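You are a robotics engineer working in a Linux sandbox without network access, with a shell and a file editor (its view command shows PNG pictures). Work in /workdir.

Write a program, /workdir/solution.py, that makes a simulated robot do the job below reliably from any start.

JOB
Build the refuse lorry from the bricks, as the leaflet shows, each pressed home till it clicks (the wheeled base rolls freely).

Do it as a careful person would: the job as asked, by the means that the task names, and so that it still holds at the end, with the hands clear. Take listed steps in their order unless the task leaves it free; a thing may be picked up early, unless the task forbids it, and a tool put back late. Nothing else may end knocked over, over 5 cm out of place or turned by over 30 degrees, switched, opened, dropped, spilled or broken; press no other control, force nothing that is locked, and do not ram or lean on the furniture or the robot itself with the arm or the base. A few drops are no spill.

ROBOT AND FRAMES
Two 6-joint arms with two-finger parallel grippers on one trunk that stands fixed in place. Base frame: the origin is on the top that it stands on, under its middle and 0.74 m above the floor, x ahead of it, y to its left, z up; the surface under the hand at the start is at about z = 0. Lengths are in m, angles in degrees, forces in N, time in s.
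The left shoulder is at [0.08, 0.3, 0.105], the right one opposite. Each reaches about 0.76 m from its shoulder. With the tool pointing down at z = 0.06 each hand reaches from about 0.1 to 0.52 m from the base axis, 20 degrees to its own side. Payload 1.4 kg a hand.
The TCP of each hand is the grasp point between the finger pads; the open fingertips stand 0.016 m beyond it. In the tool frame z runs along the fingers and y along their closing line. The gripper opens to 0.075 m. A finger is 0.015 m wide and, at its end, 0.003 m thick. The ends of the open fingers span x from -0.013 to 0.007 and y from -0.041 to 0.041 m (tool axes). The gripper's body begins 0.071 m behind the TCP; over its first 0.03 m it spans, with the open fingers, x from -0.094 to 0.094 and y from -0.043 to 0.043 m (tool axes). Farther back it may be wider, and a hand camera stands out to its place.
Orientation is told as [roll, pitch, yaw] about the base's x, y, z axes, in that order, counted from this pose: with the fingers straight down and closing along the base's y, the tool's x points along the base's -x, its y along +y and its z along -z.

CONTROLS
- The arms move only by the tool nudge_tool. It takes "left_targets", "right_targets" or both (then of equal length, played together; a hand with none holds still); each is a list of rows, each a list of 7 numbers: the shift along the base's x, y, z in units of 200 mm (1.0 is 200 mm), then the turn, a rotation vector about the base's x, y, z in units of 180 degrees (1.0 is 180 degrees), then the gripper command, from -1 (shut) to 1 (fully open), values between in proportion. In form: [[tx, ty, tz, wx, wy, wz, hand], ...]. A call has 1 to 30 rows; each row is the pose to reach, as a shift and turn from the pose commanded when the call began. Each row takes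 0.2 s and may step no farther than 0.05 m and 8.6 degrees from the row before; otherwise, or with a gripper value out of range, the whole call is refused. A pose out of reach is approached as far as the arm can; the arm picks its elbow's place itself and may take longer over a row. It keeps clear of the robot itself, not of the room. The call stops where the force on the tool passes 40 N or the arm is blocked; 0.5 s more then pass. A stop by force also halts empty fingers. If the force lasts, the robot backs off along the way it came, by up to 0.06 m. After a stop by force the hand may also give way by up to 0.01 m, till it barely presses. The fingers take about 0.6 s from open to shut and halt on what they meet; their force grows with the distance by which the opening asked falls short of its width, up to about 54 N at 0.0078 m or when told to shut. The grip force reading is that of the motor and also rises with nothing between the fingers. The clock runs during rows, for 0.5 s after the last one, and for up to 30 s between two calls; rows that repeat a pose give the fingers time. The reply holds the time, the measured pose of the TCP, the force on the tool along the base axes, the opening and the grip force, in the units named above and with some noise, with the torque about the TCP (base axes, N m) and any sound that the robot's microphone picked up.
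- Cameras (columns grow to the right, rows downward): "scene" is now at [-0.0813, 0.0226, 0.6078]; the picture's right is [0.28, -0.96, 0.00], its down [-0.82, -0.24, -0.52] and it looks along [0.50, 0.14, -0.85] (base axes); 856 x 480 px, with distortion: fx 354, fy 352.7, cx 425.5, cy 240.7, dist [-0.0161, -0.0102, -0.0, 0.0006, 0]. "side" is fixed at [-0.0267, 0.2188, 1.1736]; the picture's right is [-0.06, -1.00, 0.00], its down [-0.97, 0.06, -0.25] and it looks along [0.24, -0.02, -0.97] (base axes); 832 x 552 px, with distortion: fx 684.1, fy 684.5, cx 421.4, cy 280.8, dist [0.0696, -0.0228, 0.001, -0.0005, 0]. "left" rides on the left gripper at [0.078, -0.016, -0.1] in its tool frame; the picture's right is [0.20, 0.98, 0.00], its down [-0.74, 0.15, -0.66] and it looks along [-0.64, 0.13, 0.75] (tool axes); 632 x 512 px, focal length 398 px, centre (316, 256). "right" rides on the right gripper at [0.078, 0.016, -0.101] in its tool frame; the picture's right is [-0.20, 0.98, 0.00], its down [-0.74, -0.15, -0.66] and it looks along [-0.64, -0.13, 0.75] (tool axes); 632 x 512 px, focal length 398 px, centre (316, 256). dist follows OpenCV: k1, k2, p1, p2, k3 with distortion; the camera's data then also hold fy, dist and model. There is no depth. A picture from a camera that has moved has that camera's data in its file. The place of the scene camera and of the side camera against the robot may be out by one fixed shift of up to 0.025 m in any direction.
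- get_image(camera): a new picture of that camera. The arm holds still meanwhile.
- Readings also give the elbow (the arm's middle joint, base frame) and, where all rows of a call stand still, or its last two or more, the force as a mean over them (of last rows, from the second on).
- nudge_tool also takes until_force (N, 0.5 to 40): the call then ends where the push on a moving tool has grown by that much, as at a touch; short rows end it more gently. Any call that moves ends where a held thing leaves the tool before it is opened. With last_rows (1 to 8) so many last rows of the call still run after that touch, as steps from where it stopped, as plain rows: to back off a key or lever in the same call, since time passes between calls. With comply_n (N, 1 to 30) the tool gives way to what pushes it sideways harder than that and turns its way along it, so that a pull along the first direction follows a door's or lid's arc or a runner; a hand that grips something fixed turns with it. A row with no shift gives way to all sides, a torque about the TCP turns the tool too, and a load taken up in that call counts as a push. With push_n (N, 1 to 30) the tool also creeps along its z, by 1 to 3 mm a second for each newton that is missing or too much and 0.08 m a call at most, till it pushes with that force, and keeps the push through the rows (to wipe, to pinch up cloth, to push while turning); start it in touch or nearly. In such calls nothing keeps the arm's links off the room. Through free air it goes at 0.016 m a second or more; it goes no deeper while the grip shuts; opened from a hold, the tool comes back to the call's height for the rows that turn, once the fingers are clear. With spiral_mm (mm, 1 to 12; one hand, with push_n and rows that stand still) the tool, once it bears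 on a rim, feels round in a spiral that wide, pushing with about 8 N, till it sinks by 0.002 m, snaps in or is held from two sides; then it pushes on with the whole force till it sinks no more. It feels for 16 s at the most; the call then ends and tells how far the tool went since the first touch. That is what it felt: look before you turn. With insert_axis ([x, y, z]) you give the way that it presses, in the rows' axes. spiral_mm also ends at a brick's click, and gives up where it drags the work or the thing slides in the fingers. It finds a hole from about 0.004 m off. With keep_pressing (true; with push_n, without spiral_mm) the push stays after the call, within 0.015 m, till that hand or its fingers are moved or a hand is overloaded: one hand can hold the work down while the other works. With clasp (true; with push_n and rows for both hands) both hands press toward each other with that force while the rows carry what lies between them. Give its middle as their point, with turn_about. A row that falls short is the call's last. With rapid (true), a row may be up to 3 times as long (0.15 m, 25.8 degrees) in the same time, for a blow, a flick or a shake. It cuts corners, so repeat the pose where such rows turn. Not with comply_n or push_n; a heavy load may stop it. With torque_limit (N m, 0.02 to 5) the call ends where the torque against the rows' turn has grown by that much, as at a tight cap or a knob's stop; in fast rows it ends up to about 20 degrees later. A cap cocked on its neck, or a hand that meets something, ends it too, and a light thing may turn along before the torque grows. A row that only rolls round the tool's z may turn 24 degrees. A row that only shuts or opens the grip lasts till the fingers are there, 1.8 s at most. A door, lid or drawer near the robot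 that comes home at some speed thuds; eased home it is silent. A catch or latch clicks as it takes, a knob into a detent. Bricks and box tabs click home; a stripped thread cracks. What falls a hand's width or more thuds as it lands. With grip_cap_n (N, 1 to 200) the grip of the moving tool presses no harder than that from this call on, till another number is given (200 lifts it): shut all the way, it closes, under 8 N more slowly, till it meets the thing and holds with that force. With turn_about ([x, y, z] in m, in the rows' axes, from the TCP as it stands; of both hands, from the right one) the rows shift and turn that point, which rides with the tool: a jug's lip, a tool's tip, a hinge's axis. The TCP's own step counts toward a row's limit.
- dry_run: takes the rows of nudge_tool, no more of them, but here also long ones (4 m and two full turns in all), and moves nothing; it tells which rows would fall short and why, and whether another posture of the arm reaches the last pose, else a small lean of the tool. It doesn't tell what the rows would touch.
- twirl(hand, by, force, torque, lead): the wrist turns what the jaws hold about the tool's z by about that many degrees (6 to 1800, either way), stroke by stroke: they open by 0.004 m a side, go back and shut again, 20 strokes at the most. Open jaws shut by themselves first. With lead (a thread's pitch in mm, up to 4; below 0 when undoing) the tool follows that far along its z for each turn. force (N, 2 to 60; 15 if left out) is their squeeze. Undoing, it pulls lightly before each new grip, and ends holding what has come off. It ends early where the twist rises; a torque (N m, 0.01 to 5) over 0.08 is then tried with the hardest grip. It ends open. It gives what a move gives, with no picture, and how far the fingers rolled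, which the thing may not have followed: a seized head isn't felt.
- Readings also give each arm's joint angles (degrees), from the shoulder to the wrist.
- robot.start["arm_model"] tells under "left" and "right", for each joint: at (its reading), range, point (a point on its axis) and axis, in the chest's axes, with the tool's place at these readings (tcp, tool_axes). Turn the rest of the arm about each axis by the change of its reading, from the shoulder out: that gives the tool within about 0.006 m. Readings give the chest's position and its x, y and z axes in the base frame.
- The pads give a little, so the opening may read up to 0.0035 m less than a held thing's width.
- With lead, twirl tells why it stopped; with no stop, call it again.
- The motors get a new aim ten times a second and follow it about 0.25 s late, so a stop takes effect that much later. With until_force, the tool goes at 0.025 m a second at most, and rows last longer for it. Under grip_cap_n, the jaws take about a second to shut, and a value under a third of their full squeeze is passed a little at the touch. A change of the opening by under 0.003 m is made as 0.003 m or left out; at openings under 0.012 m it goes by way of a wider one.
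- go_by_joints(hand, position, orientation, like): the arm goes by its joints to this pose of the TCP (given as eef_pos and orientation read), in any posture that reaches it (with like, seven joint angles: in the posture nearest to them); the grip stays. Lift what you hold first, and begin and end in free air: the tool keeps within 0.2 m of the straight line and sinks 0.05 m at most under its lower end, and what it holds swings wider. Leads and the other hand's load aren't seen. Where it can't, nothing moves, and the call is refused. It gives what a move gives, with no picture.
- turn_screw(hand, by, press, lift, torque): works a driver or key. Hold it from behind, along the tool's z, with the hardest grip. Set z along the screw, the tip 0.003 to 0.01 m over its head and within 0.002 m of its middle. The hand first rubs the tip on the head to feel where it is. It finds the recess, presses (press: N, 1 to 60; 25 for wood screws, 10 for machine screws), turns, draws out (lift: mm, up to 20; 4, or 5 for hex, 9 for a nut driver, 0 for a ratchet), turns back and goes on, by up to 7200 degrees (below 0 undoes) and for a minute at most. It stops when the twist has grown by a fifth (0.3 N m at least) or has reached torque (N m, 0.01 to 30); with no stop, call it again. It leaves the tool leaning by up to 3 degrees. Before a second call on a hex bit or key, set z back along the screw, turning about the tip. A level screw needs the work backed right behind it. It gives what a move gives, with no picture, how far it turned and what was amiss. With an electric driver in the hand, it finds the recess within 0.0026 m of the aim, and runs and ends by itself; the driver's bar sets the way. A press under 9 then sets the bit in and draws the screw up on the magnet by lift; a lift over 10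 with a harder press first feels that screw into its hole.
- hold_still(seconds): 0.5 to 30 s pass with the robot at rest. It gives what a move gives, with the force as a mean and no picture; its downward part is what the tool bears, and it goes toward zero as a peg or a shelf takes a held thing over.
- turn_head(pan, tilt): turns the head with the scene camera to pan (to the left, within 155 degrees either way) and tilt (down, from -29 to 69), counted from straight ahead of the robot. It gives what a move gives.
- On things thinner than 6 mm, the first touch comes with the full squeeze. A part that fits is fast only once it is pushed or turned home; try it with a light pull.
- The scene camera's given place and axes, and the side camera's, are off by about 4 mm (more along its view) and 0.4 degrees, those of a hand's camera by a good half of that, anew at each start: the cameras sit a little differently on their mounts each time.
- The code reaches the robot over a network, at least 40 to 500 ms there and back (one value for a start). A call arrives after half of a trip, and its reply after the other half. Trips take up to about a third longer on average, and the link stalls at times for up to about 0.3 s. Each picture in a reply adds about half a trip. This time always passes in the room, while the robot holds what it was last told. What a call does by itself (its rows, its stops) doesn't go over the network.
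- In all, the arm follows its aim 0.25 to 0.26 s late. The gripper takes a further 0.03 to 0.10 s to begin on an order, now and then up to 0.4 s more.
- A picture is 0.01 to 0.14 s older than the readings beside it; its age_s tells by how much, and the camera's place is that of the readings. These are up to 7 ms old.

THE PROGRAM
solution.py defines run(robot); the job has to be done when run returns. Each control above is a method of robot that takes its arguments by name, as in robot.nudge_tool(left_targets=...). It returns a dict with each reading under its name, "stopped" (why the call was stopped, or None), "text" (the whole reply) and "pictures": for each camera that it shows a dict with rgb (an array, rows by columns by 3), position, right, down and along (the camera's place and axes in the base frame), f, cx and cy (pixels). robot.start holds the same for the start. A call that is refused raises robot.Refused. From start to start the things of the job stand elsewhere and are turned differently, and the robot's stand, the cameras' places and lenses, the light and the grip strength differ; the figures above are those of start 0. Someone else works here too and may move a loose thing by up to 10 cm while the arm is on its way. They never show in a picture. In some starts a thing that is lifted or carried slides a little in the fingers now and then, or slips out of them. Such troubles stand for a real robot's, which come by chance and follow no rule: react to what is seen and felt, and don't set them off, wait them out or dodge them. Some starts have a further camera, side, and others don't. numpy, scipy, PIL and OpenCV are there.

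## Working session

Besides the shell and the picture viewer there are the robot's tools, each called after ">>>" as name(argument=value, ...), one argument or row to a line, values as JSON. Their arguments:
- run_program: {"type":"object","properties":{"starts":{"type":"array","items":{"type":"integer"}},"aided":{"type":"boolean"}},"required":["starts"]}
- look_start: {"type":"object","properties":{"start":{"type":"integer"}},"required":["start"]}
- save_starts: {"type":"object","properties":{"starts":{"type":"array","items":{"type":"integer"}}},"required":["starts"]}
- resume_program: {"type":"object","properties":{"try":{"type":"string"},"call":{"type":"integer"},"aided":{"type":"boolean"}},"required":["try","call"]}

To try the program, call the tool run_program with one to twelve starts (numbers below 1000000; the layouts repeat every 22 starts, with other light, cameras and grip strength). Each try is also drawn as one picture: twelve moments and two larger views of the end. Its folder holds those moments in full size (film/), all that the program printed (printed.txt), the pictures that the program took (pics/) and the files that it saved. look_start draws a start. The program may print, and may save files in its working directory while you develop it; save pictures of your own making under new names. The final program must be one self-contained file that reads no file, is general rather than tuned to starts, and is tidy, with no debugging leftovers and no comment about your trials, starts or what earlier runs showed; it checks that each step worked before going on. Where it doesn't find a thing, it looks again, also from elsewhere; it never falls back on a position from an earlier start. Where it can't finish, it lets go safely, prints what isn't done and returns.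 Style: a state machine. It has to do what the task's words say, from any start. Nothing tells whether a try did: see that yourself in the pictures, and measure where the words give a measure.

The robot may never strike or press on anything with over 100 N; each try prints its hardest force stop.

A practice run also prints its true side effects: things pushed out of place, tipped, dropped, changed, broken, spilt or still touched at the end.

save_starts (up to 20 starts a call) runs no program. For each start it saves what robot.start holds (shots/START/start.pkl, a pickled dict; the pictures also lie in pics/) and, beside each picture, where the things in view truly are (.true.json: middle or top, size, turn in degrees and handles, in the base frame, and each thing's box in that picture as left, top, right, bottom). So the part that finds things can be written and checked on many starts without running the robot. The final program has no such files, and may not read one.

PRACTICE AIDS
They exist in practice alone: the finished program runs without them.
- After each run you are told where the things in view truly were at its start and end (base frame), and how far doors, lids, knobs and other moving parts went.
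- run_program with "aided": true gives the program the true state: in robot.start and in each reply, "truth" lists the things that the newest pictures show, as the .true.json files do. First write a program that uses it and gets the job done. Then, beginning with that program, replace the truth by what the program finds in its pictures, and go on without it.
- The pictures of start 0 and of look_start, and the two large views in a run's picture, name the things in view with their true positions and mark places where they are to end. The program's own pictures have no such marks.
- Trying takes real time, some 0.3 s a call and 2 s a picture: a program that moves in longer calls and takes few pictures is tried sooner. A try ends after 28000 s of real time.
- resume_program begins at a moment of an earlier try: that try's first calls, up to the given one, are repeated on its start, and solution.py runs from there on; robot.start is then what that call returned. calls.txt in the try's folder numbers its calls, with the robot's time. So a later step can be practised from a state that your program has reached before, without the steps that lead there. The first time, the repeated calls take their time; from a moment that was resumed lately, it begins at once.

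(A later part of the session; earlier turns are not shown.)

```bash
cd /workdir; cat dev/src/10_geometry.py dev/src/20_parts.py
```

```text
"""Builds the refuse lorry of the leaflet from the loose bricks on the table."""
import itertools
from collections import Counter
from functools import cached_property

import cv2
import numpy as np
from scipy.linalg import block_diag
from scipy.spatial import ConvexHull
from scipy.spatial.transform import Rotation

MM = 0.001
DEG = np.pi / 180
UP = np.array([0.0, 0.0, 1.0])
DOWN = np.diag([-1.0, 1.0, -1.0])


# ---------------------------------------------------------------- geometry

def rx(a):
    c, s = np.cos(a), np.sin(a)
    return np.array([[1, 0, 0], [0, c, -s], [0, s, c]])


def ry(a):
    c, s = np.cos(a), np.sin(a)
    return np.array([[c, 0, s], [0, 1, 0], [-s, 0, c]])


def rz(a):
    c, s = np.cos(a), np.sin(a)
    return np.array([[c, -s, 0], [s, c, 0], [0, 0, 1]])


def pose(rotation=None, place=(0, 0, 0)):
    T = np.eye(4)
    if rotation is not None:
        T[:3, :3] = rotation
    T[:3, 3] = place
    return T


def shift(x=0.0, y=0.0, z=0.0):
    return pose(None, (x, y, z))


def flat(x, y, yaw):
    return pose(rz(yaw), (x, y, 0))


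def flat_terms(T):
    return np.array([T[0, 3], T[1, 3], np.arctan2(T[1, 0], T[0, 0])])


def inv(T):
    return pose(T[:3, :3].T, -T[:3, :3].T @ T[:3, 3])


def apply(T, points):
    return np.asarray(points) @ T[:3, :3].T + T[:3, 3]


def rotvec(R):
    return Rotation.from_matrix(R).as_rotvec()


def exp6(x):
    return pose(cv2.Rodrigues(np.array(x[3:], float))[0], x[:3])


def log6(T):
    return np.r_[T[:3, 3], rotvec(T[:3, :3])]


def adjoint(T):
    """Carries a small motion (shift, turn) from the frame T into T's parent."""
    R, p = T[:3, :3], T[:3, 3]
    A = np.zeros((6, 6))
    A[:3, :3] = A[3:, 3:] = R
    A[:3, 3:] = np.array([[0, -p[2], p[1]], [p[2], 0, -p[0]], [-p[1], p[0], 0]]) @ R
    return A


def bearing(v):
    return np.arctan2(v[1], v[0])


def wrap(a, period=2 * np.pi):
    return (a + period / 2) % period - period / 2


def unit(v):
    return v / (np.linalg.norm(v, axis=-1, keepdims=True) + 1e-12)


def between(A, B, t):
    """The pose a share t of the way from A to B."""
    return A @ exp6(log6(inv(A) @ B) * t)


class Solid:
    """A convex body, kept as its corners and its bounding planes."""

    def __init__(self, corners, planes=None):
        self.corners = np.asarray(corners, float)
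        if planes is None:
            planes = np.unique(ConvexHull(self.corners).equations.round(6), axis=0)
        self.planes = planes

    def moved(self, T):
        normals = self.planes[:, :3] @ T[:3, :3].T
        return Solid(apply(T, self.corners), np.c_[normals, self.planes[:, 3] - normals @ T[:3, 3]])

    def distance(self, points):
        """How far the points lie outside (a lower bound); negative inside."""
        return (points @ self.planes[:, :3].T + self.planes[:, 3]).max(-1)

    def hides(self, points, eye, grow):
        room = grow - (points @ self.planes[:, :3].T + self.planes[:, 3])
        rate = (eye - points) @ self.planes[:, :3].T
        t = room / np.where(np.abs(rate) < 1e-12, 1e-12, rate)
        return np.where(rate < 0, t, 0).max(1) < np.where(rate >= 0, t, 1).min(1)


def box(low, high):
    corners = np.array(list(itertools.product(*zip(low, high))), float)
    return Solid(corners, np.c_[np.r_[np.eye(3), -np.eye(3)], np.r_[np.negative(high), low]])


def box_round(points, margin=0.0):
    return box(np.min(points, axis=0) - margin, np.max(points, axis=0) + margin)


class Obstacles:
    """Solids with six planes at most, each with a margin, against which balls are tested all at once."""

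    def __init__(self, *groups):
        self.planes = np.array([np.resize(solid.planes, (6, 4)) - [0, 0, 0, margin]
                                for solids, margin in groups for solid in solids])

    def distances(self, points):
        return (self.planes[..., :3] @ points.T + self.planes[..., 3:]).max(1)

    def distance(self, points):
        return self.distances(points).min(0)

    def clearances(self, balls):
        """The room that the balls have from each solid."""
        return (self.distances(balls[:, :3]) - balls[:, 3]).min(1)


# ---------------------------------------------------------------- the parts and the leaflet's steps

PITCH, BRICK, PLATE, DECK = 16 * MM, 19.2 * MM, 6.4 * MM, 31.6 * MM
STUD, STUD_OUTER, STUD_INNER, SEAM = 4.3 * MM, 4.6 * MM, 2.9 * MM, 0.25 * MM


class Shape:
    """Sample points on a thing's edges, and the convex bodies it is made of.

    Its origin is the middle of its underside, and x runs along its length.
    """

    def __init__(self):
        self.points, self.tangents, self.brighter = np.zeros((3, 0, 3))
        self.solids, self.studs = [], []

    def add(self, points, tangents, brighter=0.0):
        self.points = np.r_[self.points, points]
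        self.tangents = np.r_[self.tangents, np.broadcast_to(tangents, points.shape)]
        self.brighter = np.r_[self.brighter, np.broadcast_to(brighter, points.shape)]

    def line(self, a, b):
        count = max(1, int(np.linalg.norm(b - a) / (1.5 * MM)))
        self.add(a + np.outer((np.arange(count) + 0.5) / count, b - a), unit(b - a))

    def loop(self, corners):
        for a, b in zip(corners, np.roll(corners, 1, axis=0)):
            self.line(a, b)

    def ring(self, T, radius, count, outside=0):
        """A circle round the z axis of T; outside is +1 or -1 where that side is brighter or darker."""
        a = (np.arange(count) + 0.5) * 2 * np.pi / count
        out = np.c_[np.cos(a), np.sin(a), 0 * a] @ T[:3, :3].T
        self.add(T[:3, 3] + radius * out, np.cross(T[:3, 2], out), outside * out)
        return T[:3, 3] + radius * out

    def prism(self, half_length, profile):
        ends = [np.array([[s * half_length, y, z] for y, z in profile]) for s in (-1, 1)]
        for end in ends:
            self.loop(end)
        for a, b in zip(*ends):
            self.line(a, b)
        self.solids.append(Solid(np.vstack(ends)))

    def block(self, half_length, half_width, low, high):
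        self.prism(half_length, [(-half_width, low), (half_width, low), (half_width, high), (-half_width, high)])

    def cylinder(self, T, radius, low, high, count):
        rims = [self.ring(T @ shift(z=z), radius, count)[::count // 16] for z in (low, high)]
        self.solids.append(Solid(np.vstack(rims)))

    def stud_grid(self, columns, rows, z, y=0.0):
        for i, j in itertools.product(range(columns), range(rows)):
            top = shift((i - (columns - 1) / 2) * PITCH, y + (j - (rows - 1) / 2) * PITCH, z + STUD)
            self.ring(top, STUD_INNER, 12, 1)
            self.ring(top, STUD_OUTER, 12, -1)
            self.studs.append(top[:3, 3])

    def corners(self):
        return np.vstack([solid.corners for solid in self.solids] + self.studs)

    def joined(self, other, T):
        """This shape with another one set on it at T; edges that end up buried are left out."""
        whole = Shape()
        solids = [s.moved(T) for s in other.solids]
        keep = np.min([s.distance(self.points) for s in solids], axis=0) > -1 * MM
        whole.add(self.points[keep], self.tangents[keep], self.brighter[keep])
        points = apply(T, other.points)
        fresh = np.min([s.distance(points) for s in self.solids], axis=0) > 0.5 * MM
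        whole.add(points[fresh], other.tangents[fresh] @ T[:3, :3].T, other.brighter[fresh] @ T[:3, :3].T)
        whole.solids = self.solids + solids
        whole.studs = [p for p in self.studs if min(s.distance(p) for s in solids) > 0]
        whole.studs += [apply(T, p) for p in other.studs]
        return whole


class Kind:
    """A sort of part: its colour, size, shape and the turn after which it looks the same."""

    def __init__(self, name, colour, columns, rows, height, form="brick"):
        self.name, self.colour, self.height, self.form = name, colour, height, form
        self.length, self.width = columns * PITCH, rows * PITCH
        self.period = 2 * np.pi if form == "slope" else np.pi / 2 if columns == rows else np.pi
        self.shape = shape = Shape()
        x, y = self.length / 2 - SEAM, self.width / 2 - SEAM
        if form == "slope":
            shape.prism(x, [(-y, SEAM), (y, SEAM), (y, height), (0, height), (-y, PLATE)])
        elif form == "round":
            shape.cylinder(pose(), x - 0.15 * MM, SEAM, height, 64)
        elif form == "base":
            shape.block(x, y, height - 9.8 * MM, height)
            for along, side in itertools.product((-1, 1), (-1, 1)):
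                axle = pose(rx(-side * np.pi / 2), (along * 49 * MM, 0, 13.8 * MM))
                shape.cylinder(axle, 13.6 * MM, 33.6 * MM, 46.4 * MM, 16)
        else:
            shape.block(x, y, SEAM, height)
        if form == "slope":
            shape.stud_grid(columns, 1, height, PITCH / 2)
        elif form != "tile":
            shape.stud_grid(columns, rows, height)

    def resting(self, rotation):
        """Its pose over its spot on the table when it is turned thus."""
        corners = self.shape.corners() @ rotation.T
        return pose(rotation, np.r_[-(rotation @ UP)[:2] * self.height / 2, -corners[:, 2].min()])

    def tumbles(self):
        """The ways in which it may lie after a fall, other than upright."""
        rotations = [rx(np.pi / 2), rx(np.pi)]
        if self.form == "slope":
            rotations += [rx(-np.pi / 2), rx(138.6 * DEG)]
        if self.form == "round":
            rotations += [rx(np.pi / 2) @ rz(spin * DEG) for spin in (30, 60)]
        if self.length > self.width and self.height == BRICK:
            rotations += [ry(np.pi / 2)]
        return [self.resting(rotation) for rotation in rotations]


BASE = Kind("wheeled base", "dark", 8, 4, DECK, "base")
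GREEN = Kind("green 2x4 brick", "green", 4, 2, BRICK)
SLOPE = Kind("green sloped brick", "green", 4, 2, BRICK, "slope")
BLACK_PLATE = Kind("black plate", "dark", 4, 2, PLATE)
WHITE_PLATE = Kind("white plate", "pale", 4, 2, PLATE)
WINDOW = Kind("window frame", "pale", 4, 1, 2 * BRICK, "window")
ORANGE = Kind("orange 2x4 brick", "orange", 4, 2, BRICK)
ORANGE_SLIM = Kind("orange 1x4 brick", "orange", 4, 1, BRICK)
ORANGE_PLATE = Kind("orange plate", "orange", 4, 2, PLATE)
GREY_TILE = Kind("grey tile", "pale", 4, 2, PLATE, "tile")
BLUE = Kind("blue 2x2 brick", "blue", 2, 2, BRICK)
BEACON = Kind("yellow round brick", "yellow", 2, 2, BRICK, "round")
YELLOW_TILE = Kind("yellow tile", "yellow", 2, 2, PLATE, "tile")
KINDS = [BASE, GREEN, SLOPE, BLACK_PLATE, WHITE_PLATE, WINDOW, ORANGE, ORANGE_SLIM, ORANGE_PLATE,
         GREY_TILE, BLUE, BEACON, YELLOW_TILE]


class Slot:
    """A part's place in the lorry: in studs from the middle of the base, in plates above its deck, and its turn."""

    def __init__(self, step, kind, x, y, level, turn):
        self.step, self.kind = step, kind
        self.pose = pose(rz(turn * DEG), (x * PITCH, y * PITCH, DECK + level * PLATE))
        self.camera_side = np.array([-np.sign(x), -float(x == 0), 0])

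    def pose_for(self, seat):
        """Of the part's equivalent poses, the one that has the hand's camera over the lorry's middle."""
        turns = np.arange(0, 2 * np.pi - 0.1, self.kind.period)
        return max((self.pose @ flat(0, 0, turn) for turn in turns),
                   key=lambda T: (T @ inv(seat))[:3, 0] @ self.camera_side)

    def open_side(self):
        """The level direction away from the parts that already stand beside this one; nil where none do."""
        body = box_round(apply(self.pose, self.kind.shape.solids[0].corners), np.array([1, 1, -1]) * MM).corners
        for built in LEAFLET[:LEAFLET.index(self)]:
            corners = apply(built.pose, built.kind.shape.solids[0].corners)
            if (corners.min(0) < body.max(0)).all() and (corners.max(0) > body.min(0)).all():
                return unit((self.pose - built.pose)[:3, 3] * np.abs(self.camera_side))
        return np.zeros(3)


# The cab is at +x and the building arm at -y.
LEAFLET = [Slot(*entry) for entry in (
    (2, GREEN, 0, -1, 0, 0), (2, GREEN, 0, 1, 0, 0),
    (3, BLACK_PLATE, -3, 0, 0, 90), (3, BLACK_PLATE, 3, 0, 0, 90),
    (4, ORANGE, 3, 0, 1, 90), (4, WHITE_PLATE, 1, 0, 3, 90), (4, WHITE_PLATE, -1, 0, 3, 90),
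    (5, GREEN, 0, -1, 4, 0), (5, GREEN, 0, 1, 4, 0),
    (6, SLOPE, -1, 0, 7, -90), (6, GREEN, 1, 0, 7, 90),
    (7, ORANGE_SLIM, 2.5, 0, 4, 90), (7, ORANGE_SLIM, 2.5, 0, 7, 90), (7, WINDOW, 3.5, 0, 4, 90),
    (8, GREY_TILE, 1, 0, 10, 90), (8, ORANGE_PLATE, 3, 0, 10, 90),
    (9, BLUE, -3, 0, 1, 90), (9, BLUE, -3, 0, 4, 90),
    (10, YELLOW_TILE, -3, 0, 7, 90), (10, BEACON, 3, 0, 11, 90))]
```

```bash
cd /workdir; cat dev/src/30_vision.py dev/src/40_kinematics.py
```

```text
# ---------------------------------------------------------------- fitting shapes to pictures

class Fit:
    """A shape's pose in a camera's frame, what the picture tells of it, and how well the edges agree."""

    def __init__(self, seen, information=np.zeros((6, 6)), tension=np.zeros(6), score=0.0, count=0, share=0.0):
        self.seen, self.information, self.tension = seen, information, tension
        self.score, self.count, self.share = score, count, share

    def evidence(self):
        return self.count * (self.score - 0.5)

    def pull(self, expected):
        """The picture's own measure of the way from an expected pose, times the information."""
        return self.tension + self.information @ log6(inv(expected) @ self.seen)


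def camera_pose(picture):
    u, _, v = np.linalg.svd(np.c_[picture["right"], picture["down"], picture["along"]])
    return pose(u @ v, picture["position"])


def grown(mask, pixels):
    return cv2.dilate(mask.astype(np.uint8), np.ones((2 * pixels + 1,) * 2)) > 0


class View:
    """One picture, free of distortion, with the means to tell its colours and fit shapes to its edges."""

    MARGIN = 100

    def __init__(self, picture):
        self.focal = picture["f"]
        self.centre = np.array([picture["cx"], picture["cy"]]) - 0.5
        self.rgb = np.ascontiguousarray(picture["rgb"])
        self.height, self.width = self.rgb.shape[:2]
        if picture.get("dist") is not None:
            ideal = np.array([[self.focal, 0, self.centre[0]], [0, self.focal, self.centre[1]], [0, 0, 1]])
            real = ideal.copy()
            real[1, 1] = picture.get("fy", self.focal)
            self.rgb = cv2.undistort(self.rgb, real, np.array(picture["dist"], float), None, ideal)
        self.camera = camera_pose(picture)
        self.smooth = cv2.GaussianBlur(self.rgb.astype(np.float32), (0, 0), 0.7) + 25
        self.last_row = self.height - 4
        self.screens = []

    def project(self, points):
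        return points[..., :2] / np.maximum(points[..., 2:], 1e-3) * self.focal + self.centre

    def rays(self, pixels):
        pixels = np.asarray(pixels, float)
        return np.concatenate([(pixels - self.centre) / self.focal, np.ones_like(pixels[..., :1])], -1)

    def on_level(self, pixels, z=0.0):
        rays = self.rays(pixels) @ self.camera[:3, :3].T
        return self.camera[:3, 3] + rays * (z - self.camera[2, 3]) / np.minimum(rays[..., 2:], -1e-3)

    def sample(self, image, points, camera=None):
        """The image's values where it shows these points of the room; 0 for points out of view."""
        pixels = self.project(apply(inv(self.camera if camera is None else camera), points))
        inside = (pixels >= 0).all(-1) & (pixels < [self.width - 1, self.last_row]).all(-1)
        pixels = np.round(pixels * inside[..., None]).astype(int)
        return image[pixels[..., 1], pixels[..., 0]] * inside

    def outline(self, points):
        return cv2.convexHull(np.clip(self.project(points), -2000, 2000).round().astype(np.int32))

    def silhouette(self, points):
        """The mask of the hull of some points in the camera's frame."""
        mask = np.zeros((self.height, self.width), np.uint8)
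        return cv2.fillConvexPoly(mask, self.outline(points), 1) > 0

    @cached_property
    def colours(self):
        """A mask for each colour, told by how it differs from the pale green of the table."""
        red, green, blue = cv2.split(np.log(cv2.GaussianBlur(self.smooth, (0, 0), 0.8) - 17))
        traits = [green - (red + blue) / 2, red - blue, red - green, (red + green + blue) / 3]
        likely = ((traits[0] > 0.05) & (traits[0] < 0.2) & (traits[3] > 4.2))[::4, ::4]
        usual = [np.median(trait[::4, ::4][likely]) for trait in traits] if likely.sum() > 200 else [0.1, 0, -0.1, 5]
        tint, warmth, redness, light = (trait - np.float32(value) for trait, value in zip(traits, usual))
        warm, cold = warmth > 0.6, (warmth < -0.5) & (warmth < redness - 0.3)
        orange = warm & (redness - 0.1 > 0.24 * warmth)
        verdant = (tint > 0.25) & ~warm & ~cold
        plain = ((tint < -0.05) | (light < -1.1)) & ~grown(warm | cold | verdant, 2)
        return {"orange": orange, "yellow": warm & ~orange, "blue": cold, "green": verdant, "plain": plain,
                "black": plain & (light < -1.65),
                "table": (tint > -0.05) & (tint < 0.15) & (np.abs(warmth) < 0.3) & (light > -1.1)}

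    def shade(self, mask):
        """Dark or pale. Glare can make a black part's top look white, but never its sides and hollows."""
        return "dark" if self.colours["black"][mask].mean() > 0.03 else "pale"

    @cached_property
    def unscreened(self):
        """The mask of what the hand, and what it holds, leave open."""
        hidden = np.zeros((self.height, self.width), bool)
        hidden[self.last_row:] = True
        for solid in self.screens:
            hidden |= self.silhouette(solid.corners)
        return ~grown(hidden, 14)

    def visible(self, shape, seen, screens=()):
        """The samples of a shape that nothing screens, and how many face the camera in all."""
        eye = inv(seen)[:3, 3]
        index = np.arange(len(shape.points))
        for solid in shape.solids:
            index = index[~solid.hides(shape.points[index], eye, -0.15 * MM)]
        if shape.studs:
            index = index[~behind_studs(shape.points[index], np.array(shape.studs), eye)]
        facing = len(index)
        pixels = self.project(apply(seen, shape.points[index]))
        index = index[(pixels > 3).all(1) & (pixels < [self.width - 4, self.last_row]).all(1)]
        for solid in list(self.screens) + list(screens):
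            index = index[~solid.hides(apply(seen, shape.points[index]), np.zeros(3), 1 * MM)]
        return index, facing

    def edges_near(self, shape, index, seen, reach):
        """For each sample: its point, the edge's normal, the way to the nearest edge, and its strength."""
        points = apply(seen, shape.points[index])
        pixels = self.project(points)
        along = unit(self.project(points + shape.tangents[index] @ seen[:3, :3].T * 1e-4) - pixels)
        normals = np.c_[-along[:, 1], along[:, 0]]
        brighter = self.project(points + shape.brighter[index] @ seen[:3, :3].T * 1e-4) - pixels
        sign = np.sign((brighter * normals).sum(1))[:, None]
        steps = np.arange(-reach - 1, reach + 1.01, 0.5)
        grid = (pixels[:, None] + steps[None, :, None] * normals[:, None]).astype(np.float32)
        profile = cv2.remap(self.smooth, grid[..., 0], grid[..., 1], cv2.INTER_CUBIC, borderMode=cv2.BORDER_REPLICATE)
        profile /= profile.mean(1, keepdims=True)
        change, steps = profile[:, 2:] - profile[:, :-2], steps[1:-1]
        slope = np.where(sign != 0, np.maximum(change.sum(2) * sign / 3 ** 0.5, 0), np.linalg.norm(change, axis=2))
        peaks = (slope[:, 1:-1] >= slope[:, :-2]) & (slope[:, 1:-1] > slope[:, 2:])
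        merit = peaks * np.sqrt(slope[:, 1:-1]) * np.exp(-(steps[1:-1] / reach) ** 2)
        best, row = merit.argmax(1) + 1, np.arange(len(index))
        before, top, after = slope[row, best - 1], slope[row, best], slope[row, best + 1]
        strength = (merit.max(1) > 0) * top ** 2 / (top ** 2 + 0.05 ** 2)
        offset = steps[best] + 0.25 * (before - after) / np.minimum(before - 2 * top + after, -1e-6)
        return points, normals, np.where(strength > 0, offset, 0), strength

    def fit(self, shape, seen, expected, spread, screens=(), reaches=(5, 4, 3, 2, 2)):
        """Pulls a shape from a first pose on to the picture's edges, given an expected pose and its covariance."""
        weight = np.linalg.inv(spread)
        for turn, reach in enumerate(reaches):
            if turn in (0, len(reaches) - 2):
                index, facing = self.visible(shape, seen, screens)
                if len(index) < 25:
                    return Fit(seen)
            points, normals, offset, strength = self.edges_near(shape, index, seen, reach)
            pull = np.c_[normals, -(normals * points[:, :2]).sum(1) / points[:, 2]] * self.focal / points[:, 2:]
            pull = pull @ seen[:3, :3]
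            J = np.c_[pull, np.cross(shape.points[index], pull)]
            step, home = np.zeros(6), log6(inv(seen) @ expected)
            for _ in range(3):
                trust = 0.25 * strength / (1 + ((offset - J @ step) / (0.25 * reach)) ** 2)
                information = J.T @ (J * trust[:, None])
                step = np.linalg.solve(information + weight, J.T @ (trust * offset) + weight @ home)
            seen = seen @ exp6(step)
        score = np.mean(strength * np.exp(-((offset - J @ step) / 1.2) ** 2))
        return Fit(seen, information, weight @ (step - home), score, len(index), len(index) / facing)

    @cached_property
    def edge_maps(self):
        """Edge strength in eight directions, at half size and with a blank margin."""
        tone = np.log(self.smooth)
        gx, gy = cv2.Sobel(tone, -1, 1, 0) / 8, cv2.Sobel(tone, -1, 0, 1) / 8
        xx, xy, yy = (np.einsum("ijk,ijk->ij", a, b) for a, b in ((gx, gx), (gx, gy), (gy, gy)))
        scale = 1 / (xx + yy + 0.04 ** 2)
        cos, sin, total = (xx - yy) * scale, 2 * xy * scale, (xx + yy) * scale
        maps = []
        for a in np.arange(8, dtype=np.float32) * np.float32(np.pi / 4):
            strength = np.maximum(cos * np.cos(a) + sin * np.sin(a) - 0.3 * total, 0) / 0.7
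            strength = cv2.dilate(strength, np.ones((3, 3)))
            maps.append(np.pad(cv2.resize(strength, None, fx=0.5, fy=0.5, interpolation=cv2.INTER_AREA), self.MARGIN))
        return np.array(maps, np.float32)

    def slide(self, shape, seen, reach, screens=()):
        """Slides a shape across the picture, up to reach pixels, to where it covers most edges."""
        radius = int(min(reach, 180) / 2)
        index, _ = self.visible(shape, seen, screens)
        if len(index) < 25:
            return 0.0, seen
        index = index[np.linspace(0, len(index) - 1, min(300, len(index))).astype(int)]
        points = apply(seen, shape.points[index])
        pixels = self.project(points)
        along = self.project(points + shape.tangents[index] @ seen[:3, :3].T * 1e-4) - pixels
        bins = np.round(np.arctan2(along[:, 0], -along[:, 1]) / (np.pi / 8)).astype(int) % 8
        size = 2 * radius + 1
        votes = np.zeros((size, size), np.float32)
        for b, (u, v) in zip(bins, np.round((pixels - 0.5) / 2).astype(int) + self.MARGIN - radius):
            votes += self.edge_maps[b, v:v + size, u:u + size]
        v, u = np.unravel_index(votes.argmax(), votes.shape)
        middle = pixels.mean(0)
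        old, new = unit(self.rays(middle)), unit(self.rays(middle + 2 * np.array([u - radius, v - radius])))
        return votes.max() / len(index), exp6(np.r_[0, 0, 0, np.cross(old, new)]) @ seen


def behind_studs(points, tops, eye):
    """Which points the studs with these tops hide from the eye."""
    rays = eye - points
    rise = np.maximum(rays[:, 2:], 1e-6)
    low = np.maximum((tops[:, 2] - STUD - points[:, 2:]) / rise, 0)
    high = (tops[:, 2] - points[:, 2:]) / rise
    gap = tops[None, :, :2] - points[:, None, :2]
    nearest = (gap * rays[:, None, :2]).sum(2) / ((rays[:, :2] ** 2).sum(1, keepdims=True) + 1e-12)
    miss = gap - np.clip(nearest, low, np.maximum(high, low))[..., None] * rays[:, None, :2]
    return (((miss ** 2).sum(2) < STUD_OUTER ** 2) & (high * rise > 0.3 * MM)).any(1)


# ---------------------------------------------------------------- the arm's kinematics, bulk and calibration

# Joints: swing, shoulder, elbow, wrist pitch, wrist roll, twist.
# At zero the upper arm is upright, the forearm level and the tool points down.
LOWEST = np.array([-140, -86, -66, -176, -86, -116]) * DEG
HIGHEST = np.array([140, 116, 76, -3, 86, 116]) * DEG
STIFFNESS = np.array([80.0, 80.0, 80.0, 10.0, 10.0, 10.0])
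FRICTION_LAG = np.array([0.4, 0.95, 0.75, 0.62, 0.66, 0.6]) * DEG
UPPER_ARM, FOREARM = np.array([0, 0, 0.264]), np.array([0.245, 0, 0.06])
WRIST, HAND = np.array([0, 0, -0.074]), np.array([-0.044, 0, -0.1663])
SHOULDER_OUT = 0.02
TIP, OPENING = 16 * MM, 75 * MM


def chain(q, foot):
    """Points on the six joint axes, the axes, and the pose of the TCP."""
    swung = rz(q[0])
    shoulder = foot + swung[:, 0] * SHOULDER_OUT
    elbow = shoulder + swung @ ry(q[1]) @ UPPER_ARM
    wrist = elbow + swung @ ry(q[1] + q[2]) @ FOREARM
    pitched = swung @ ry(q[1] + q[2] + q[3])
    knuckle = wrist + pitched @ WRIST
    R = pitched @ rx(q[4]) @ rz(q[5])
    points = np.array([foot, shoulder, elbow, wrist, knuckle, knuckle])
    axes = np.array([UP, swung[:, 1], swung[:, 1], swung[:, 1], pitched[:, 0], R[:, 2]])
    return points, axes, pose(R @ DOWN, knuckle + R @ HAND)


def forward(q, foot):
    return chain(q, foot)[2]


def jacobian(q, foot, point):
    points, axes, _ = chain(q, foot)
    return np.vstack([np.cross(axes, point - points).T, axes.T])


def inverse(T, foot):
    """The joint angles for a pose of the TCP, or None where it is beyond the arm's length."""
    R = T[:3, :3] @ DOWN
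    knuckle = T[:3, 3] - R @ HAND - foot
    swing = np.arctan2(knuckle[1], knuckle[0])
    R = rz(-swing) @ R
    pitch = np.arctan2(R[0, 2], R[2, 2])
    out = np.hypot(knuckle[0], knuckle[1]) - SHOULDER_OUT - WRIST[2] * np.sin(pitch)
    high = knuckle[2] - WRIST[2] * np.cos(pitch)
    upper, fore, span = UPPER_ARM[2], np.hypot(FOREARM[0], FOREARM[2]), np.hypot(out, high)
    if not upper - fore < span < upper + fore:
        return None
    shoulder = np.arctan2(out, high) - np.arccos((upper ** 2 + span ** 2 - fore ** 2) / (2 * upper * span))
    elbow = np.arccos((span ** 2 - upper ** 2 - fore ** 2) / (2 * upper * fore)) - np.arctan2(FOREARM[0], FOREARM[2])
    return np.array([swing, shoulder, elbow, pitch - shoulder - elbow,
                     -np.arcsin(np.clip(R[1, 2], -1, 1)), np.arctan2(R[1, 0], R[1, 1])])


def finger_solids(gap):
    """The two fingers in the tool frame, each as a slim end and a thick root."""
    end = [(7, 0, 16), (7, 3, 16), (-7.5, 0, 16), (-7.5, 3, 16), (7, 0.5, -15), (7, 7, -15), (-31, 1, -15), (-31, 4, -15)]
    root = end[4:] + [(7, 3, -65), (7, 24, -65), (7, 24, -50), (-60, 3, -52), (-60, 12, -52), (-60, 3, -71), (-60, 20, -71)]
    return [Solid(np.array(part) * [MM, side * MM, MM] + [0, side * gap / 2, 0])
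            for side in (-1, 1) for part in (end, root)]


def fingertips():
    """The outline of the open fingers' ends, as the hand's camera sees it."""
    shape = Shape()
    for side in (-1, 1):
        outline = np.array([(6.3, 6.2, -4.1), (6.3, 2.6, 15.9), (5.4, 0.1, 15.7), (-5.1, -0.1, 15.2), (-23.8, 0.3, -5.7)])
        outline = outline * [MM, side * MM, MM] + [0, side * OPENING / 2, 0]
        for a, b in zip(outline, outline[1:]):
            shape.line(a, b)
    return shape


def hand_balls(gap, side):
    """Balls (x, y, z, radius) in the tool frame that fill the fingers, the gripper and the camera."""
    out = 1 if side == "right" else -1
    balls = [(x, y, -75, 22) for x in (-72, -43, -14) for y in (-24, 24)]
    balls += [(-44, 0, -110, 34), (-44, 0, -150, 34), (-44, 0, -185, 40)]
    balls += [(20, 10 * out, -100, 12), (48, 13 * out, -100, 12), (80, 16 * out, -103, 24)]
    blade = [(14, -6, 2), (7, -10, 2.5), (-1, -16, 3), (-10, -23, 4), (-21, -30, 6), (-37, -40, 9), (-56, -68, 14)]
    for (z, far, radius), sign in itertools.product(blade, (-1, 1)):
        balls += [(x, sign * (gap / MM / 2 + radius - 0.5), z, radius) for x in np.linspace(7 - radius, far, 4)]
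    return np.array(balls) * MM


def link_balls(points, axes):
    """Balls along the upper arm, the forearm and the wrist's outboard motor, given the joints' axes."""
    _, shoulder, elbow, wrist, knuckle, _ = points
    bulge = elbow + (wrist - elbow) * 0.2 + 0.035 * UP
    centres = [shoulder + t * (elbow - shoulder) for t in (0.5, 0.75, 1.0)]
    centres += [bulge + t * (wrist - bulge) for t in (0, 0.33, 0.67, 1)]
    centres += [(wrist + knuckle) / 2 + 0.04 * axes[4], knuckle + 0.058 * axes[4]]
    return np.c_[centres, [0.045] * 3 + [0.042] * 6]


def segment_distance(points, a, b):
    along = np.clip((points - a) @ (b - a) / ((b - a) @ (b - a)), 0, 1)
    return np.linalg.norm(points - a - np.outer(along, b - a), axis=1)


class Filter:
    """A Kalman filter over the errors of both arms and the places of all things."""

    def __init__(self):
        self.mean, self.covariance = np.zeros(0), np.zeros((0, 0))

    def add(self, mean, covariance):
        index = len(self.mean) + np.arange(len(mean))
        self.mean = np.r_[self.mean, mean]
        self.covariance = block_diag(self.covariance, covariance)
        return index

    def loosen(self, index, spread):
        self.covariance[index, index] += np.square(spread)

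    def spread(self, index, slopes):
        return slopes @ self.covariance[np.ix_(index, index)] @ slopes.T

    def update(self, index, slopes, spread, information, pull):
        """Takes in a measurement, in information form, of a deviation whose covariance was spread."""
        after = np.linalg.inv(information + np.linalg.inv(spread))
        gain = self.covariance[:, index] @ slopes.T @ np.linalg.inv(spread)
        self.mean += gain @ after @ pull
        self.covariance -= gain @ (spread - after) @ gain.T
        self.covariance = (self.covariance + self.covariance.T) / 2


class Calibration:
    """How the hand and its camera truly lie for given joint readings.

    The unknowns are the joints' offsets, their sag under the arm's weight and their play, a shift and
    a lean of the whole arm, and the camera's seat. They follow from sights of things that rest on the table.
    """

    JOINTS, SHIFT, LEAN, SEAT = slice(0, 15), slice(15, 18), slice(18, 20), slice(20, 26)
    SPREAD = np.r_[np.r_[1.5, 1.5, 1.5, 3, 3, 3, 0.7, 0.5, 0.5, [0.1] * 6] * DEG,
                   [2.5 * MM] * 3, [0.6 * DEG] * 2, [2.5 * MM] * 3, [0.3 * DEG] * 3]
    EXPECTED = np.r_[np.zeros(9), -0.18 * DEG, np.zeros(9), -0.8 * DEG, np.zeros(6)]
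    DRIFT = np.r_[0, [0.02 * DEG] * 5, np.zeros(20)]
    JITTER = np.array([0.1, 0.1, 0.12, 0.15, 0.12, 0.1]) * DEG
    FLOOR = np.array([0.3 * MM] * 3 + [0.15 * DEG] * 3)

    def __init__(self, estimate, foot, mount, first):
        self.estimate, self.stated_foot, self.stated_mount = estimate, foot, mount
        # The TCP itself is read nearly right in the first pose, which ties the shift to the joints' errors.
        tie = np.eye(len(self.SPREAD))
        tcp = forward(first, foot)[:3, 3]
        tie[self.SHIFT, self.JOINTS] = -jacobian(first, foot, tcp)[:3] @ self.terms(first, 0)
        tie[self.SHIFT, self.LEAN] = -adjoint(shift(*foot - tcp))[:3, 3:5]
        self.index = estimate.add(tie @ self.EXPECTED, tie @ np.diag(self.SPREAD ** 2) @ tie.T)
        self.fingers_seen = False

    @staticmethod
    def terms(q, slack):
        """The joint errors that each of the joints' unknowns brings about."""
        sag = np.zeros((6, 3))
        sag[1:4] = np.diag([np.sin(q[1]) - 0.4, np.cos(q[1] + q[2]) - 0.9, np.sin(q[1] + q[2] + q[3])])
        return np.hstack([np.eye(6), sag, np.eye(6) * slack])

    def error(self, q, slack=0.0):
        return self.terms(q, slack) @ self.estimate.mean[self.index[self.JOINTS]]

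    def stand(self):
        """How the whole arm is shifted and leans."""
        mean = self.estimate.mean[self.index]
        return shift(*self.stated_foot) @ exp6(np.r_[mean[self.SHIFT], mean[self.LEAN], 0]) @ shift(*-self.stated_foot)

    def mount(self):
        return self.stated_mount @ exp6(self.estimate.mean[self.index[self.SEAT]])

    def chain(self, q, slack=0.0):
        points, axes, T = chain(q + self.error(q, slack), self.stated_foot)
        stand = self.stand()
        return apply(stand, points), axes @ stand[:3, :3].T, stand @ T

    def tool(self, q, slack=0.0):
        return self.chain(q, slack)[2]

    def jacobian(self, q, point):
        points, axes, _ = self.chain(q)
        return np.vstack([np.cross(axes, point - points).T, axes.T])

    def readings_for(self, T):
        q = inverse(inv(self.stand()) @ T, self.stated_foot)
        return None if q is None else q - self.error(q - self.error(q))

    def learn_seat(self, view):
        """Where the open fingers show in a picture tells how the camera sits on the hand."""
        shape, expected, index = fingertips(), inv(self.mount()), self.index[self.SEAT]
        slopes = -adjoint(inv(expected))
        spread = self.estimate.spread(index, slopes) + np.diag(self.FLOOR ** 2)
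        fit = view.fit(shape, view.slide(shape, expected, 30)[1], expected, spread + np.diag(self.FLOOR ** 2))
        if fit.score > 0.8:
            self.estimate.update(index, slopes, spread, fit.information, fit.pull(expected))
            self.fingers_seen = True

    def effects(self, q, slack, seen):
        """How the unknowns shift a pose in the camera's frame, and the covariance of what they leave out."""
        place = self.tool(q, slack) @ self.mount() @ seen
        turn = np.kron(np.eye(2), place[:3, :3].T)
        by_joints = turn @ self.jacobian(q, place[:3, 3])
        noise = by_joints @ np.diag(self.JITTER ** 2) @ by_joints.T + np.diag(self.FLOOR ** 2)
        by_stand = adjoint(inv(place) @ shift(*self.stated_foot))[:, :5]
        return -np.c_[by_joints @ self.terms(q, slack), by_stand, adjoint(inv(seen))], noise
```

```bash
cd /workdir; cat dev/src/44_room.py dev/src/46_world.py
```

```text
# ---------------------------------------------------------------- the room

class Trouble(Exception):
    """A step did not go as planned."""


class Room:
    """The table, the walls round it, the leaflet and the robot's own fixed parts, from the head's pictures."""

    CELL = 4 * MM
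    LEAFLET_WIDTH, LEAFLET_DEPTH, LEAFLET_HEIGHT = 0.42, 0.149, 0.257
    BINS_HEIGHT = 0.22

    def __init__(self, views, feet):
        self.views, self.feet = views, feet
        self.doubt = 30 * MM
        self.plates = [box((-0.036, -0.101, 0), (0.036, 0.101, 0.01)).moved(shift(*foot[:2])) for foot in feet]
        self.mast = [box((-0.045, -0.045, 0), (0.045, 0.045, 0.09)), box((-0.03, -0.03, 0), (0.03, 0.03, 0.6)),
                     box((-0.17, -0.1, 0.5), (0.06, 0.1, 0.75))]
        self.measure()

    def is_table(self, points):
        return np.any([view.sample(view.colours["table"], points) for view in self.views], axis=0)

    def measure(self):
        axis = np.arange(-1.2, 1.2, self.CELL)
        grid = np.dstack(np.meshgrid(axis, axis, indexing="ij") + (np.zeros((len(axis),) * 2),))
        mask = cv2.morphologyEx(self.is_table(grid).astype(np.uint8), cv2.MORPH_OPEN, np.ones((4, 4)))
        _, labels, stats, _ = cv2.connectedComponentsWithStats(mask)
        largest = 1 + stats[1:, cv2.CC_STAT_AREA].argmax()
        points = grid[labels == largest]
        turn = wrap(cv2.minAreaRect(points[:, :2].astype(np.float32))[2] * DEG, np.pi / 2)
        self.frame = flat(0, 0, turn)
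        self.low, self.high = np.percentile(apply(inv(self.frame), points), [0.1, 99.9], axis=0)
        self.fixtures = self.walls() + [self.find_leaflet()]

    def walls(self):
        """The edges away from the robot count as walls; behind the left arm stand bins, higher than the table."""
        own = apply(inv(self.frame), self.feet)
        walls = [box((-2, 0, -2), (self.low[0], 2, self.BINS_HEIGHT)).moved(self.frame)]
        for axis, sign in itertools.product((0, 1), (-1, 1)):
            edge = (self.high if sign > 0 else self.low)[axis]
            if sign > 0 or own[:, axis].min() - edge > 0.25:
                low, high = np.full(3, -2.0), np.full(3, 2.0)
                (low if sign > 0 else high)[axis] = edge
                walls.append(box(low, high).moved(self.frame))
        return walls

    def on_table(self, points, inset=0.0):
        local = apply(inv(self.frame), points)[..., :2]
        return ((local > self.low[:2] + inset) & (local < self.high[:2] - inset)).all(-1)

    def is_open(self, points, margin=0.0):
        """Which of these points on the table have nothing fixed within the margin."""
        fixed = Obstacles((self.fixtures + self.plates + self.mast, margin))
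        level = points.reshape(-1, 3) * [1, 1, 0] + 5 * MM * UP
        return self.on_table(points, margin) & (fixed.distance(level) > 0).reshape(points.shape[:-1])

    def find_leaflet(self):
        """Its foot is the stretch of its width that has the table before it and hides the table behind it."""
        xs, ys = np.arange(0.15, 1.0, self.CELL), np.arange(-1.0, 1.0, self.CELL)
        grid = np.dstack(np.meshgrid(xs, ys, indexing="ij") + (np.zeros((len(xs), len(ys))),))
        span = int(self.LEAFLET_WIDTH / self.CELL)
        best = (-1, None)
        for turn in np.arange(-30, 30.1, 1.0) * DEG:
            points = grid @ rz(turn).T
            table = self.is_table(points)
            hidden = ~table & self.on_table(points, 0.01)
            step = cv2.blur((table[:-2] & hidden[2:]).astype(np.float32), (span, 2))
            i, j = np.unravel_index(step.argmax(), step.shape)
            best = max(best, (step[i, j], pose(rz(turn), points[i + 1, j])), key=lambda found: found[0])
        if best[0] < 0.35:
            raise Trouble("the leaflet is not in sight")
        half = self.LEAFLET_WIDTH / 2 + 10 * MM
        side = [(-10 * MM, 0), (self.LEAFLET_DEPTH - 10 * MM, self.LEAFLET_HEIGHT), (0.3, self.LEAFLET_HEIGHT), (0.3, 0)]
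        return Solid([(x, y, z) for x, z in side for y in (-half, half)]).moved(best[1])

    def register(self, things):
        """Shifts the head's camera so that the bright parts fall on their colours, then measures anew."""
        bright = [thing for thing in things if thing.kind.colour not in ("dark", "pale")]
        if len(bright) < 5:
            return
        steps = np.arange(-33, 34, 3) * MM
        shifts = np.array(list(itertools.product(steps, repeat=3)))
        votes = np.zeros(len(shifts))
        for view, colour in itertools.product(self.views, {thing.kind.colour for thing in bright}):
            soft = cv2.GaussianBlur(view.colours[colour].astype(np.float32), (0, 0), 5)
            for thing in (thing for thing in bright if thing.kind.colour == colour):
                votes += view.sample(soft, apply(thing.place(), UP * thing.kind.height * 0.6) - shifts)
        for view in self.views:
            view.camera = shift(*shifts[votes.argmax()]) @ view.camera
        self.doubt = 8 * MM
        self.measure()


# ---------------------------------------------------------------- the things on the table

class Thing:
    """A part, or the lorry, that rests on the table; rest is its pose over its spot there."""

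    LOOSE = np.array([30 * MM, 30 * MM, 20 * DEG])

    def __init__(self, estimate, kind, place, rest=np.eye(4)):
        self.estimate, self.kind, self.shape, self.rest = estimate, kind, kind.shape, rest
        self.last_seen = 0
        self.put(place, self.LOOSE)

    def spot(self):
        return flat(*self.estimate.mean[self.index])

    def place(self):
        return self.spot() @ self.rest

    def middle(self):
        return self.spot()[:3, 3]

    def lean(self):
        return np.arccos(np.clip(self.rest[2, 2], -1, 1))

    def upright(self):
        return self.lean() < 5 * DEG

    def top(self):
        return apply(self.rest, self.shape.corners())[:, 2].max()

    def put(self, place, spread):
        """Notes that the thing now lies about at this place."""
        self.anchor = flat_terms(place @ inv(self.rest))
        self.index = self.estimate.add(self.anchor, np.diag(np.square(spread)))

    def slopes(self):
        """How its three numbers move it in its own frame."""
        S = np.zeros((6, 3))
        S[:2, :2], S[5, 2] = rz(-self.estimate.mean[self.index[2]])[:2, :2], 1
        return adjoint(inv(self.rest)) @ S

    def bulk(self, spot=None):
        groups = [self.shape.corners()]
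        if self.kind is BASE:
            groups = [BASE.shape.corners(), groups[0][np.abs(groups[0][:, 1]) < BASE.width / 2]]
        return [box_round(corners).moved(self.place() if spot is None else spot @ self.rest) for corners in groups]


def freedom(rest, roam):
    """The covariance, in its own frame, of a thing that may have slid by about roam and turned to match."""
    A = adjoint(inv(rest))
    return A @ np.diag(np.square([roam, roam, 0, 0, 0, roam / 0.06])) @ A.T


class World:
    """What is known of the table: where the things are, and which spots still need a look."""

    RANGE, GOOD = 0.37, 0.6
    WARY = 12 * MM

    def __init__(self):
        self.estimate, self.things, self.room, self.looks = Filter(), [], None, 0
        self.stock = Counter([BASE] + [slot.kind for slot in LEAFLET])
        self.base_found, self.lost_lorry, self.fallen = False, None, Counter()
        self.wary = self.WARY
        xs, ys = np.arange(-0.2, 0.85, 0.015), np.arange(-1.05, 1.05, 0.015)
        self.cells = np.array([(x, y, 0.0) for x in xs for y in ys])
        self.unseen = np.zeros(len(self.cells))

    def foretell(self, view, thing):
        """A thing's pose in the camera's frame, the unknowns that it hangs on, their slopes, and its noise."""
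        view.camera = view.calibration.tool(view.q, view.slack) @ view.calibration.mount()
        seen = inv(view.camera) @ thing.place()
        slopes, noise = view.calibration.effects(view.q, view.slack, seen)
        # The swing's slope is taken at a fixed point, or the filter would think it can tell the swing's offset.
        lever = thing.anchor - view.calibration.stated_foot
        slopes[:, 0] = thing.slopes() @ [lever[1], -lever[0], -1]
        return seen, np.r_[view.calibration.index, thing.index], np.c_[slopes, thing.slopes()], noise

    def screens(self, view, thing):
        return [solid.moved(inv(view.camera)) for other in self.things
                if other is not thing and np.linalg.norm(other.middle() - thing.middle()) < 0.15
                for solid in other.bulk()]

    def find(self, view, thing, roam=5 * MM, strain=0.0):
        """Fits a known thing near where it is thought to be; strain allows for an arm that bends under load."""
        seen, index, slopes, noise = self.foretell(view, thing)
        spread = self.estimate.spread(index, slopes) + noise + freedom(thing.rest, roam)
        spread += np.diag(np.square([strain] * 3 + [strain / 0.12] * 3))
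        screens = self.screens(view, thing)
        reach = 2 * np.sqrt(np.trace(spread[:3, :3])) * view.focal / seen[2, 3]
        count = int(np.sqrt(np.trace(spread[3:, 3:])) / (3 * DEG))
        turns = [inv(thing.rest) @ flat(0, 0, i * 5 * DEG) @ thing.rest for i in range(-count, count + 1)]
        _, start = max((view.slide(thing.shape, seen @ turn, reach, screens) for turn in turns), key=lambda s: s[0])
        return view.fit(thing.shape, start, seen, spread, screens)

    def off_by_a_stud(self, view, shape, fit, screens=()):
        """Rows of studs look alike: tries the fits one stud away, and goes on while one is better."""
        loose = np.diag(np.square([3 * MM] * 3 + [1 * DEG] * 3))
        for _ in range(3):
            starts = [fit.seen @ shift(x * PITCH, y * PITCH) for x, y in ((1, 0), (-1, 0), (0, 1), (0, -1))]
            rival = max((view.fit(shape, start, start, loose, screens, (3, 2)) for start in starts), key=lambda f: f.score)
            if rival.score <= fit.score:
                break
            fit = rival
        return fit

    def hunt(self, view, thing):
        """Fits a thing that has been lost, anywhere in the upper part of a picture and at any turn."""
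        level, starts = thing.top() / 2, []
        for turn in np.arange(0, 2 * np.pi, 7.5 * DEG):
            pixel = np.array([view.width / 2, view.height / 4])
            for reach in (180, 40):
                seen = inv(view.camera) @ flat(*view.on_level(pixel, level)[:2], turn)
                score, slid = view.slide(thing.shape, seen, reach)
                pixel = view.project(apply(slid, UP * level))
            starts.append((score, slid, seen))
        loose = freedom(thing.rest, 20 * MM) + np.diag(Calibration.FLOOR ** 2) * 25
        fits = [view.fit(thing.shape, slid, seen, loose) for _, slid, seen in sorted(starts, key=lambda s: -s[0])[:5]]
        return self.off_by_a_stud(view, thing.shape, max(fits, key=Fit.evidence))

    def absorb(self, view, thing, fit):
        """Learns from a sight. One that is out of line is put down to the thing having moved, then to the arm."""
        for attempt in range(5):
            seen, index, slopes, noise = self.foretell(view, thing)
            spread = self.estimate.spread(index, slopes) + noise * 4 ** max(attempt - 1, 0)
            deviation = np.linalg.solve(fit.information + np.linalg.inv(spread), fit.pull(seen))
            if deviation @ np.linalg.solve(spread, deviation) < 30:
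                break
            if attempt == 0:
                thing.put(view.camera @ fit.seen, Thing.LOOSE)
            elif fit.score > 0.75 and fit.count > 150:
                self.estimate.loosen(view.calibration.index, Calibration.DRIFT * 15)
        self.estimate.update(index, slopes, spread, fit.information, fit.pull(seen))
        self.foretell(view, thing)
        thing.last_seen = self.looks

    def survey(self, view):
        """Brings the map up to date with a picture from a hand's camera."""
        self.looks += 1
        self.estimate.loosen(view.calibration.index, Calibration.DRIFT)
        explained = np.zeros((view.height, view.width), bool)
        if self.lost_lorry is not None:
            fit = self.hunt(view, self.lost_lorry)
            if fit.score > self.GOOD + 0.05 and fit.share > 0.6:
                self.lost_lorry.put(view.camera @ fit.seen, Thing.LOOSE)
                self.things.append(self.lost_lorry)
                self.lost_lorry = None
        for thing in sorted(self.things, key=lambda thing: np.linalg.norm(thing.middle() - view.camera[:3, 3])):
            explained |= self.revisit(view, thing)
        pixels = np.dstack(np.meshgrid(np.arange(2, view.width, 4), np.arange(2, view.height, 4)))
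        ground = view.on_level(pixels)
        near = np.linalg.norm(ground - view.camera[:3, 3], axis=2) < self.RANGE + 0.1
        usable = (near & self.room.is_open(ground, 2 * MM)).repeat(4, 0).repeat(4, 1)[:view.height, :view.width]
        usable &= view.unscreened
        for colour in ("green", "orange", "blue", "yellow", "plain"):
            for blob in self.blobs(view, view.colours[colour] & usable & ~explained):
                explained |= self.recognise(view, blob, colour, usable & ~explained)
        self.drop_surplus()
        looked = view.sample(view.unscreened, self.cells) & (
            np.linalg.norm(self.cells - view.camera[:3, 3], axis=1) < self.RANGE)
        settled = view.sample(explained | ~grown(~view.colours["table"] & ~explained, 2), self.cells)
        self.unseen[looked] *= np.where(settled[looked], 0.0, 0.5)

    def revisit(self, view, thing):
        """Confirms a known thing, or forgets it if its place is bare. Returns the pixels that it explains."""
        seen = self.foretell(view, thing)[0]
        if seen[2, 3] < 0.05:
            return False
        mask = view.silhouette(apply(seen, thing.shape.corners()))
        shown = mask & view.unscreened
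        if shown.sum() < 100 or np.linalg.norm(seen[:3, 3]) > self.RANGE:
            return grown(mask, 8)
        fit = self.find(view, thing)
        if thing.kind is BASE and fit.share > 0.6:
            fit = self.off_by_a_stud(view, thing.shape, fit, self.screens(view, thing))
        if fit.score > self.GOOD and fit.share > 0.45:
            self.absorb(view, thing, fit)
            return grown(view.silhouette(apply(fit.seen, thing.shape.corners())), 4)
        whole = shown.sum() > 0.6 * cv2.contourArea(view.outline(apply(seen, thing.shape.corners())))
        if whole and thing.kind is not BASE:
            thing.last_seen = -1
            if view.colours["table"][shown].mean() > 0.7:
                self.forget(thing)
            return False
        return grown(mask, 4)

    def forget(self, thing):
        if thing in self.things:
            self.things.remove(thing)
        if thing.kind is BASE:
            self.lost_lorry = thing
        self.doubt(thing.middle(), 0.14)

    def doubt(self, point, radius):
        near = np.linalg.norm((self.cells - point)[:, :2], axis=1) < radius
        self.unseen[near & self.room.is_open(self.cells, 8 * MM)] = 1.0

    @staticmethod
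    def blobs(view, mask):
        mask = cv2.morphologyEx(mask.astype(np.uint8), cv2.MORPH_CLOSE, np.ones((5, 5)))
        count, labels, stats, middles = cv2.connectedComponentsWithStats(
            cv2.morphologyEx(mask, cv2.MORPH_OPEN, np.ones((5, 5))))
        for label in range(1, count):
            distance = np.linalg.norm(view.on_level(middles[label]) - view.camera[:3, 3])
            if distance < World.RANGE and stats[label, cv2.CC_STAT_AREA] * (distance / view.focal) ** 2 > 3e-4:
                yield labels == label

    def recognise(self, view, blob, colour, usable):
        """Tries each kind of that colour on a blob and takes the best into the map. Returns its pixels."""
        colour = view.shade(blob) if colour == "plain" else colour
        kinds = [kind for kind in KINDS if kind.colour == colour and self.stock[kind] and not (kind is BASE and self.base_found)]
        guesses = [(self.guess(view, blob, usable, kind, rest), kind, rest)
                   for kind in kinds for rest in [np.eye(4)] + (kind.tumbles() if self.fallen[kind] else [])]
        if not guesses:
            return False
        fit, kind, rest = max(guesses, key=lambda guess: guess[0].evidence())
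        if kind is BASE:
            fit = self.off_by_a_stud(view, kind.shape, fit)
        if fit.score < self.GOOD + 0.05 or fit.share < 0.75:
            return False
        thing = Thing(self.estimate, kind, view.camera @ fit.seen, rest)
        self.absorb(view, thing, fit)
        self.things = [other for other in self.things
                       if other.kind is BASE or np.linalg.norm(other.middle() - thing.middle()) > 0.025]
        self.things.append(thing)
        return grown(view.silhouette(apply(fit.seen, kind.shape.corners())), 4)

    def guess(self, view, blob, usable, kind, rest):
        """The best fit of one kind to a blob, starting from the turns at which their outlines agree."""
        corners = kind.shape.corners()
        x, y, width, height = cv2.boundingRect(blob.astype(np.uint8))
        x, y = max(x - 60, 0), max(y - 60, 0)
        window = np.s_[y:y + height + 120, x:x + width + 120]
        blob, usable = blob[window], usable[window]
        middle = view.on_level(np.argwhere(blob).mean(0)[::-1] + [x, y], apply(rest, corners)[:, 2].max() / 2)

        def overlap(seen):
            mask = cv2.fillConvexPoly(np.zeros(blob.shape, np.uint8), view.outline(apply(seen, corners)) - [x, y], 1)
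            return np.count_nonzero(mask & blob) / np.count_nonzero(mask & usable | blob)

        turns = np.arange(0, kind.period if abs(rest[2, 2]) > 0.99 else 2 * np.pi, 7.5 * DEG)
        poses = [inv(view.camera) @ flat(*middle[:2], turn) @ rest for turn in turns]
        overlaps = np.array([overlap(seen) for seen in poses])
        chosen = [poses[i] for i in np.argsort(-overlaps)[:12] if overlaps[i] > max(0.45, overlaps.max() - 0.12)]
        starts = sorted(((*view.slide(kind.shape, seen, 12), seen) for seen in chosen), key=lambda s: -s[0])
        fits = [Fit(poses[0])]
        for _, start, seen in starts[:3]:
            slopes, noise = view.calibration.effects(view.q, view.slack, seen)
            spread = self.estimate.spread(view.calibration.index, slopes) + noise + freedom(rest, 20 * MM)
            fits.append(view.fit(kind.shape, start, seen, spread))
        return max((fit for fit in fits if fit.count == 0 or overlap(fit.seen) > 0.5), key=Fit.evidence)

    def drop_surplus(self):
        """Where a kind is in the map too often, one has been moved: the one seen longest ago goes."""
        for kind in KINDS:
            found = sorted((thing for thing in self.things if thing.kind is kind), key=lambda thing: -thing.last_seen)
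            for thing in found[self.stock[kind]:]:
                self.things.remove(thing)

    def missing(self):
        return [kind for kind in KINDS if sum(thing.kind is kind for thing in self.things) < self.stock[kind]]
```

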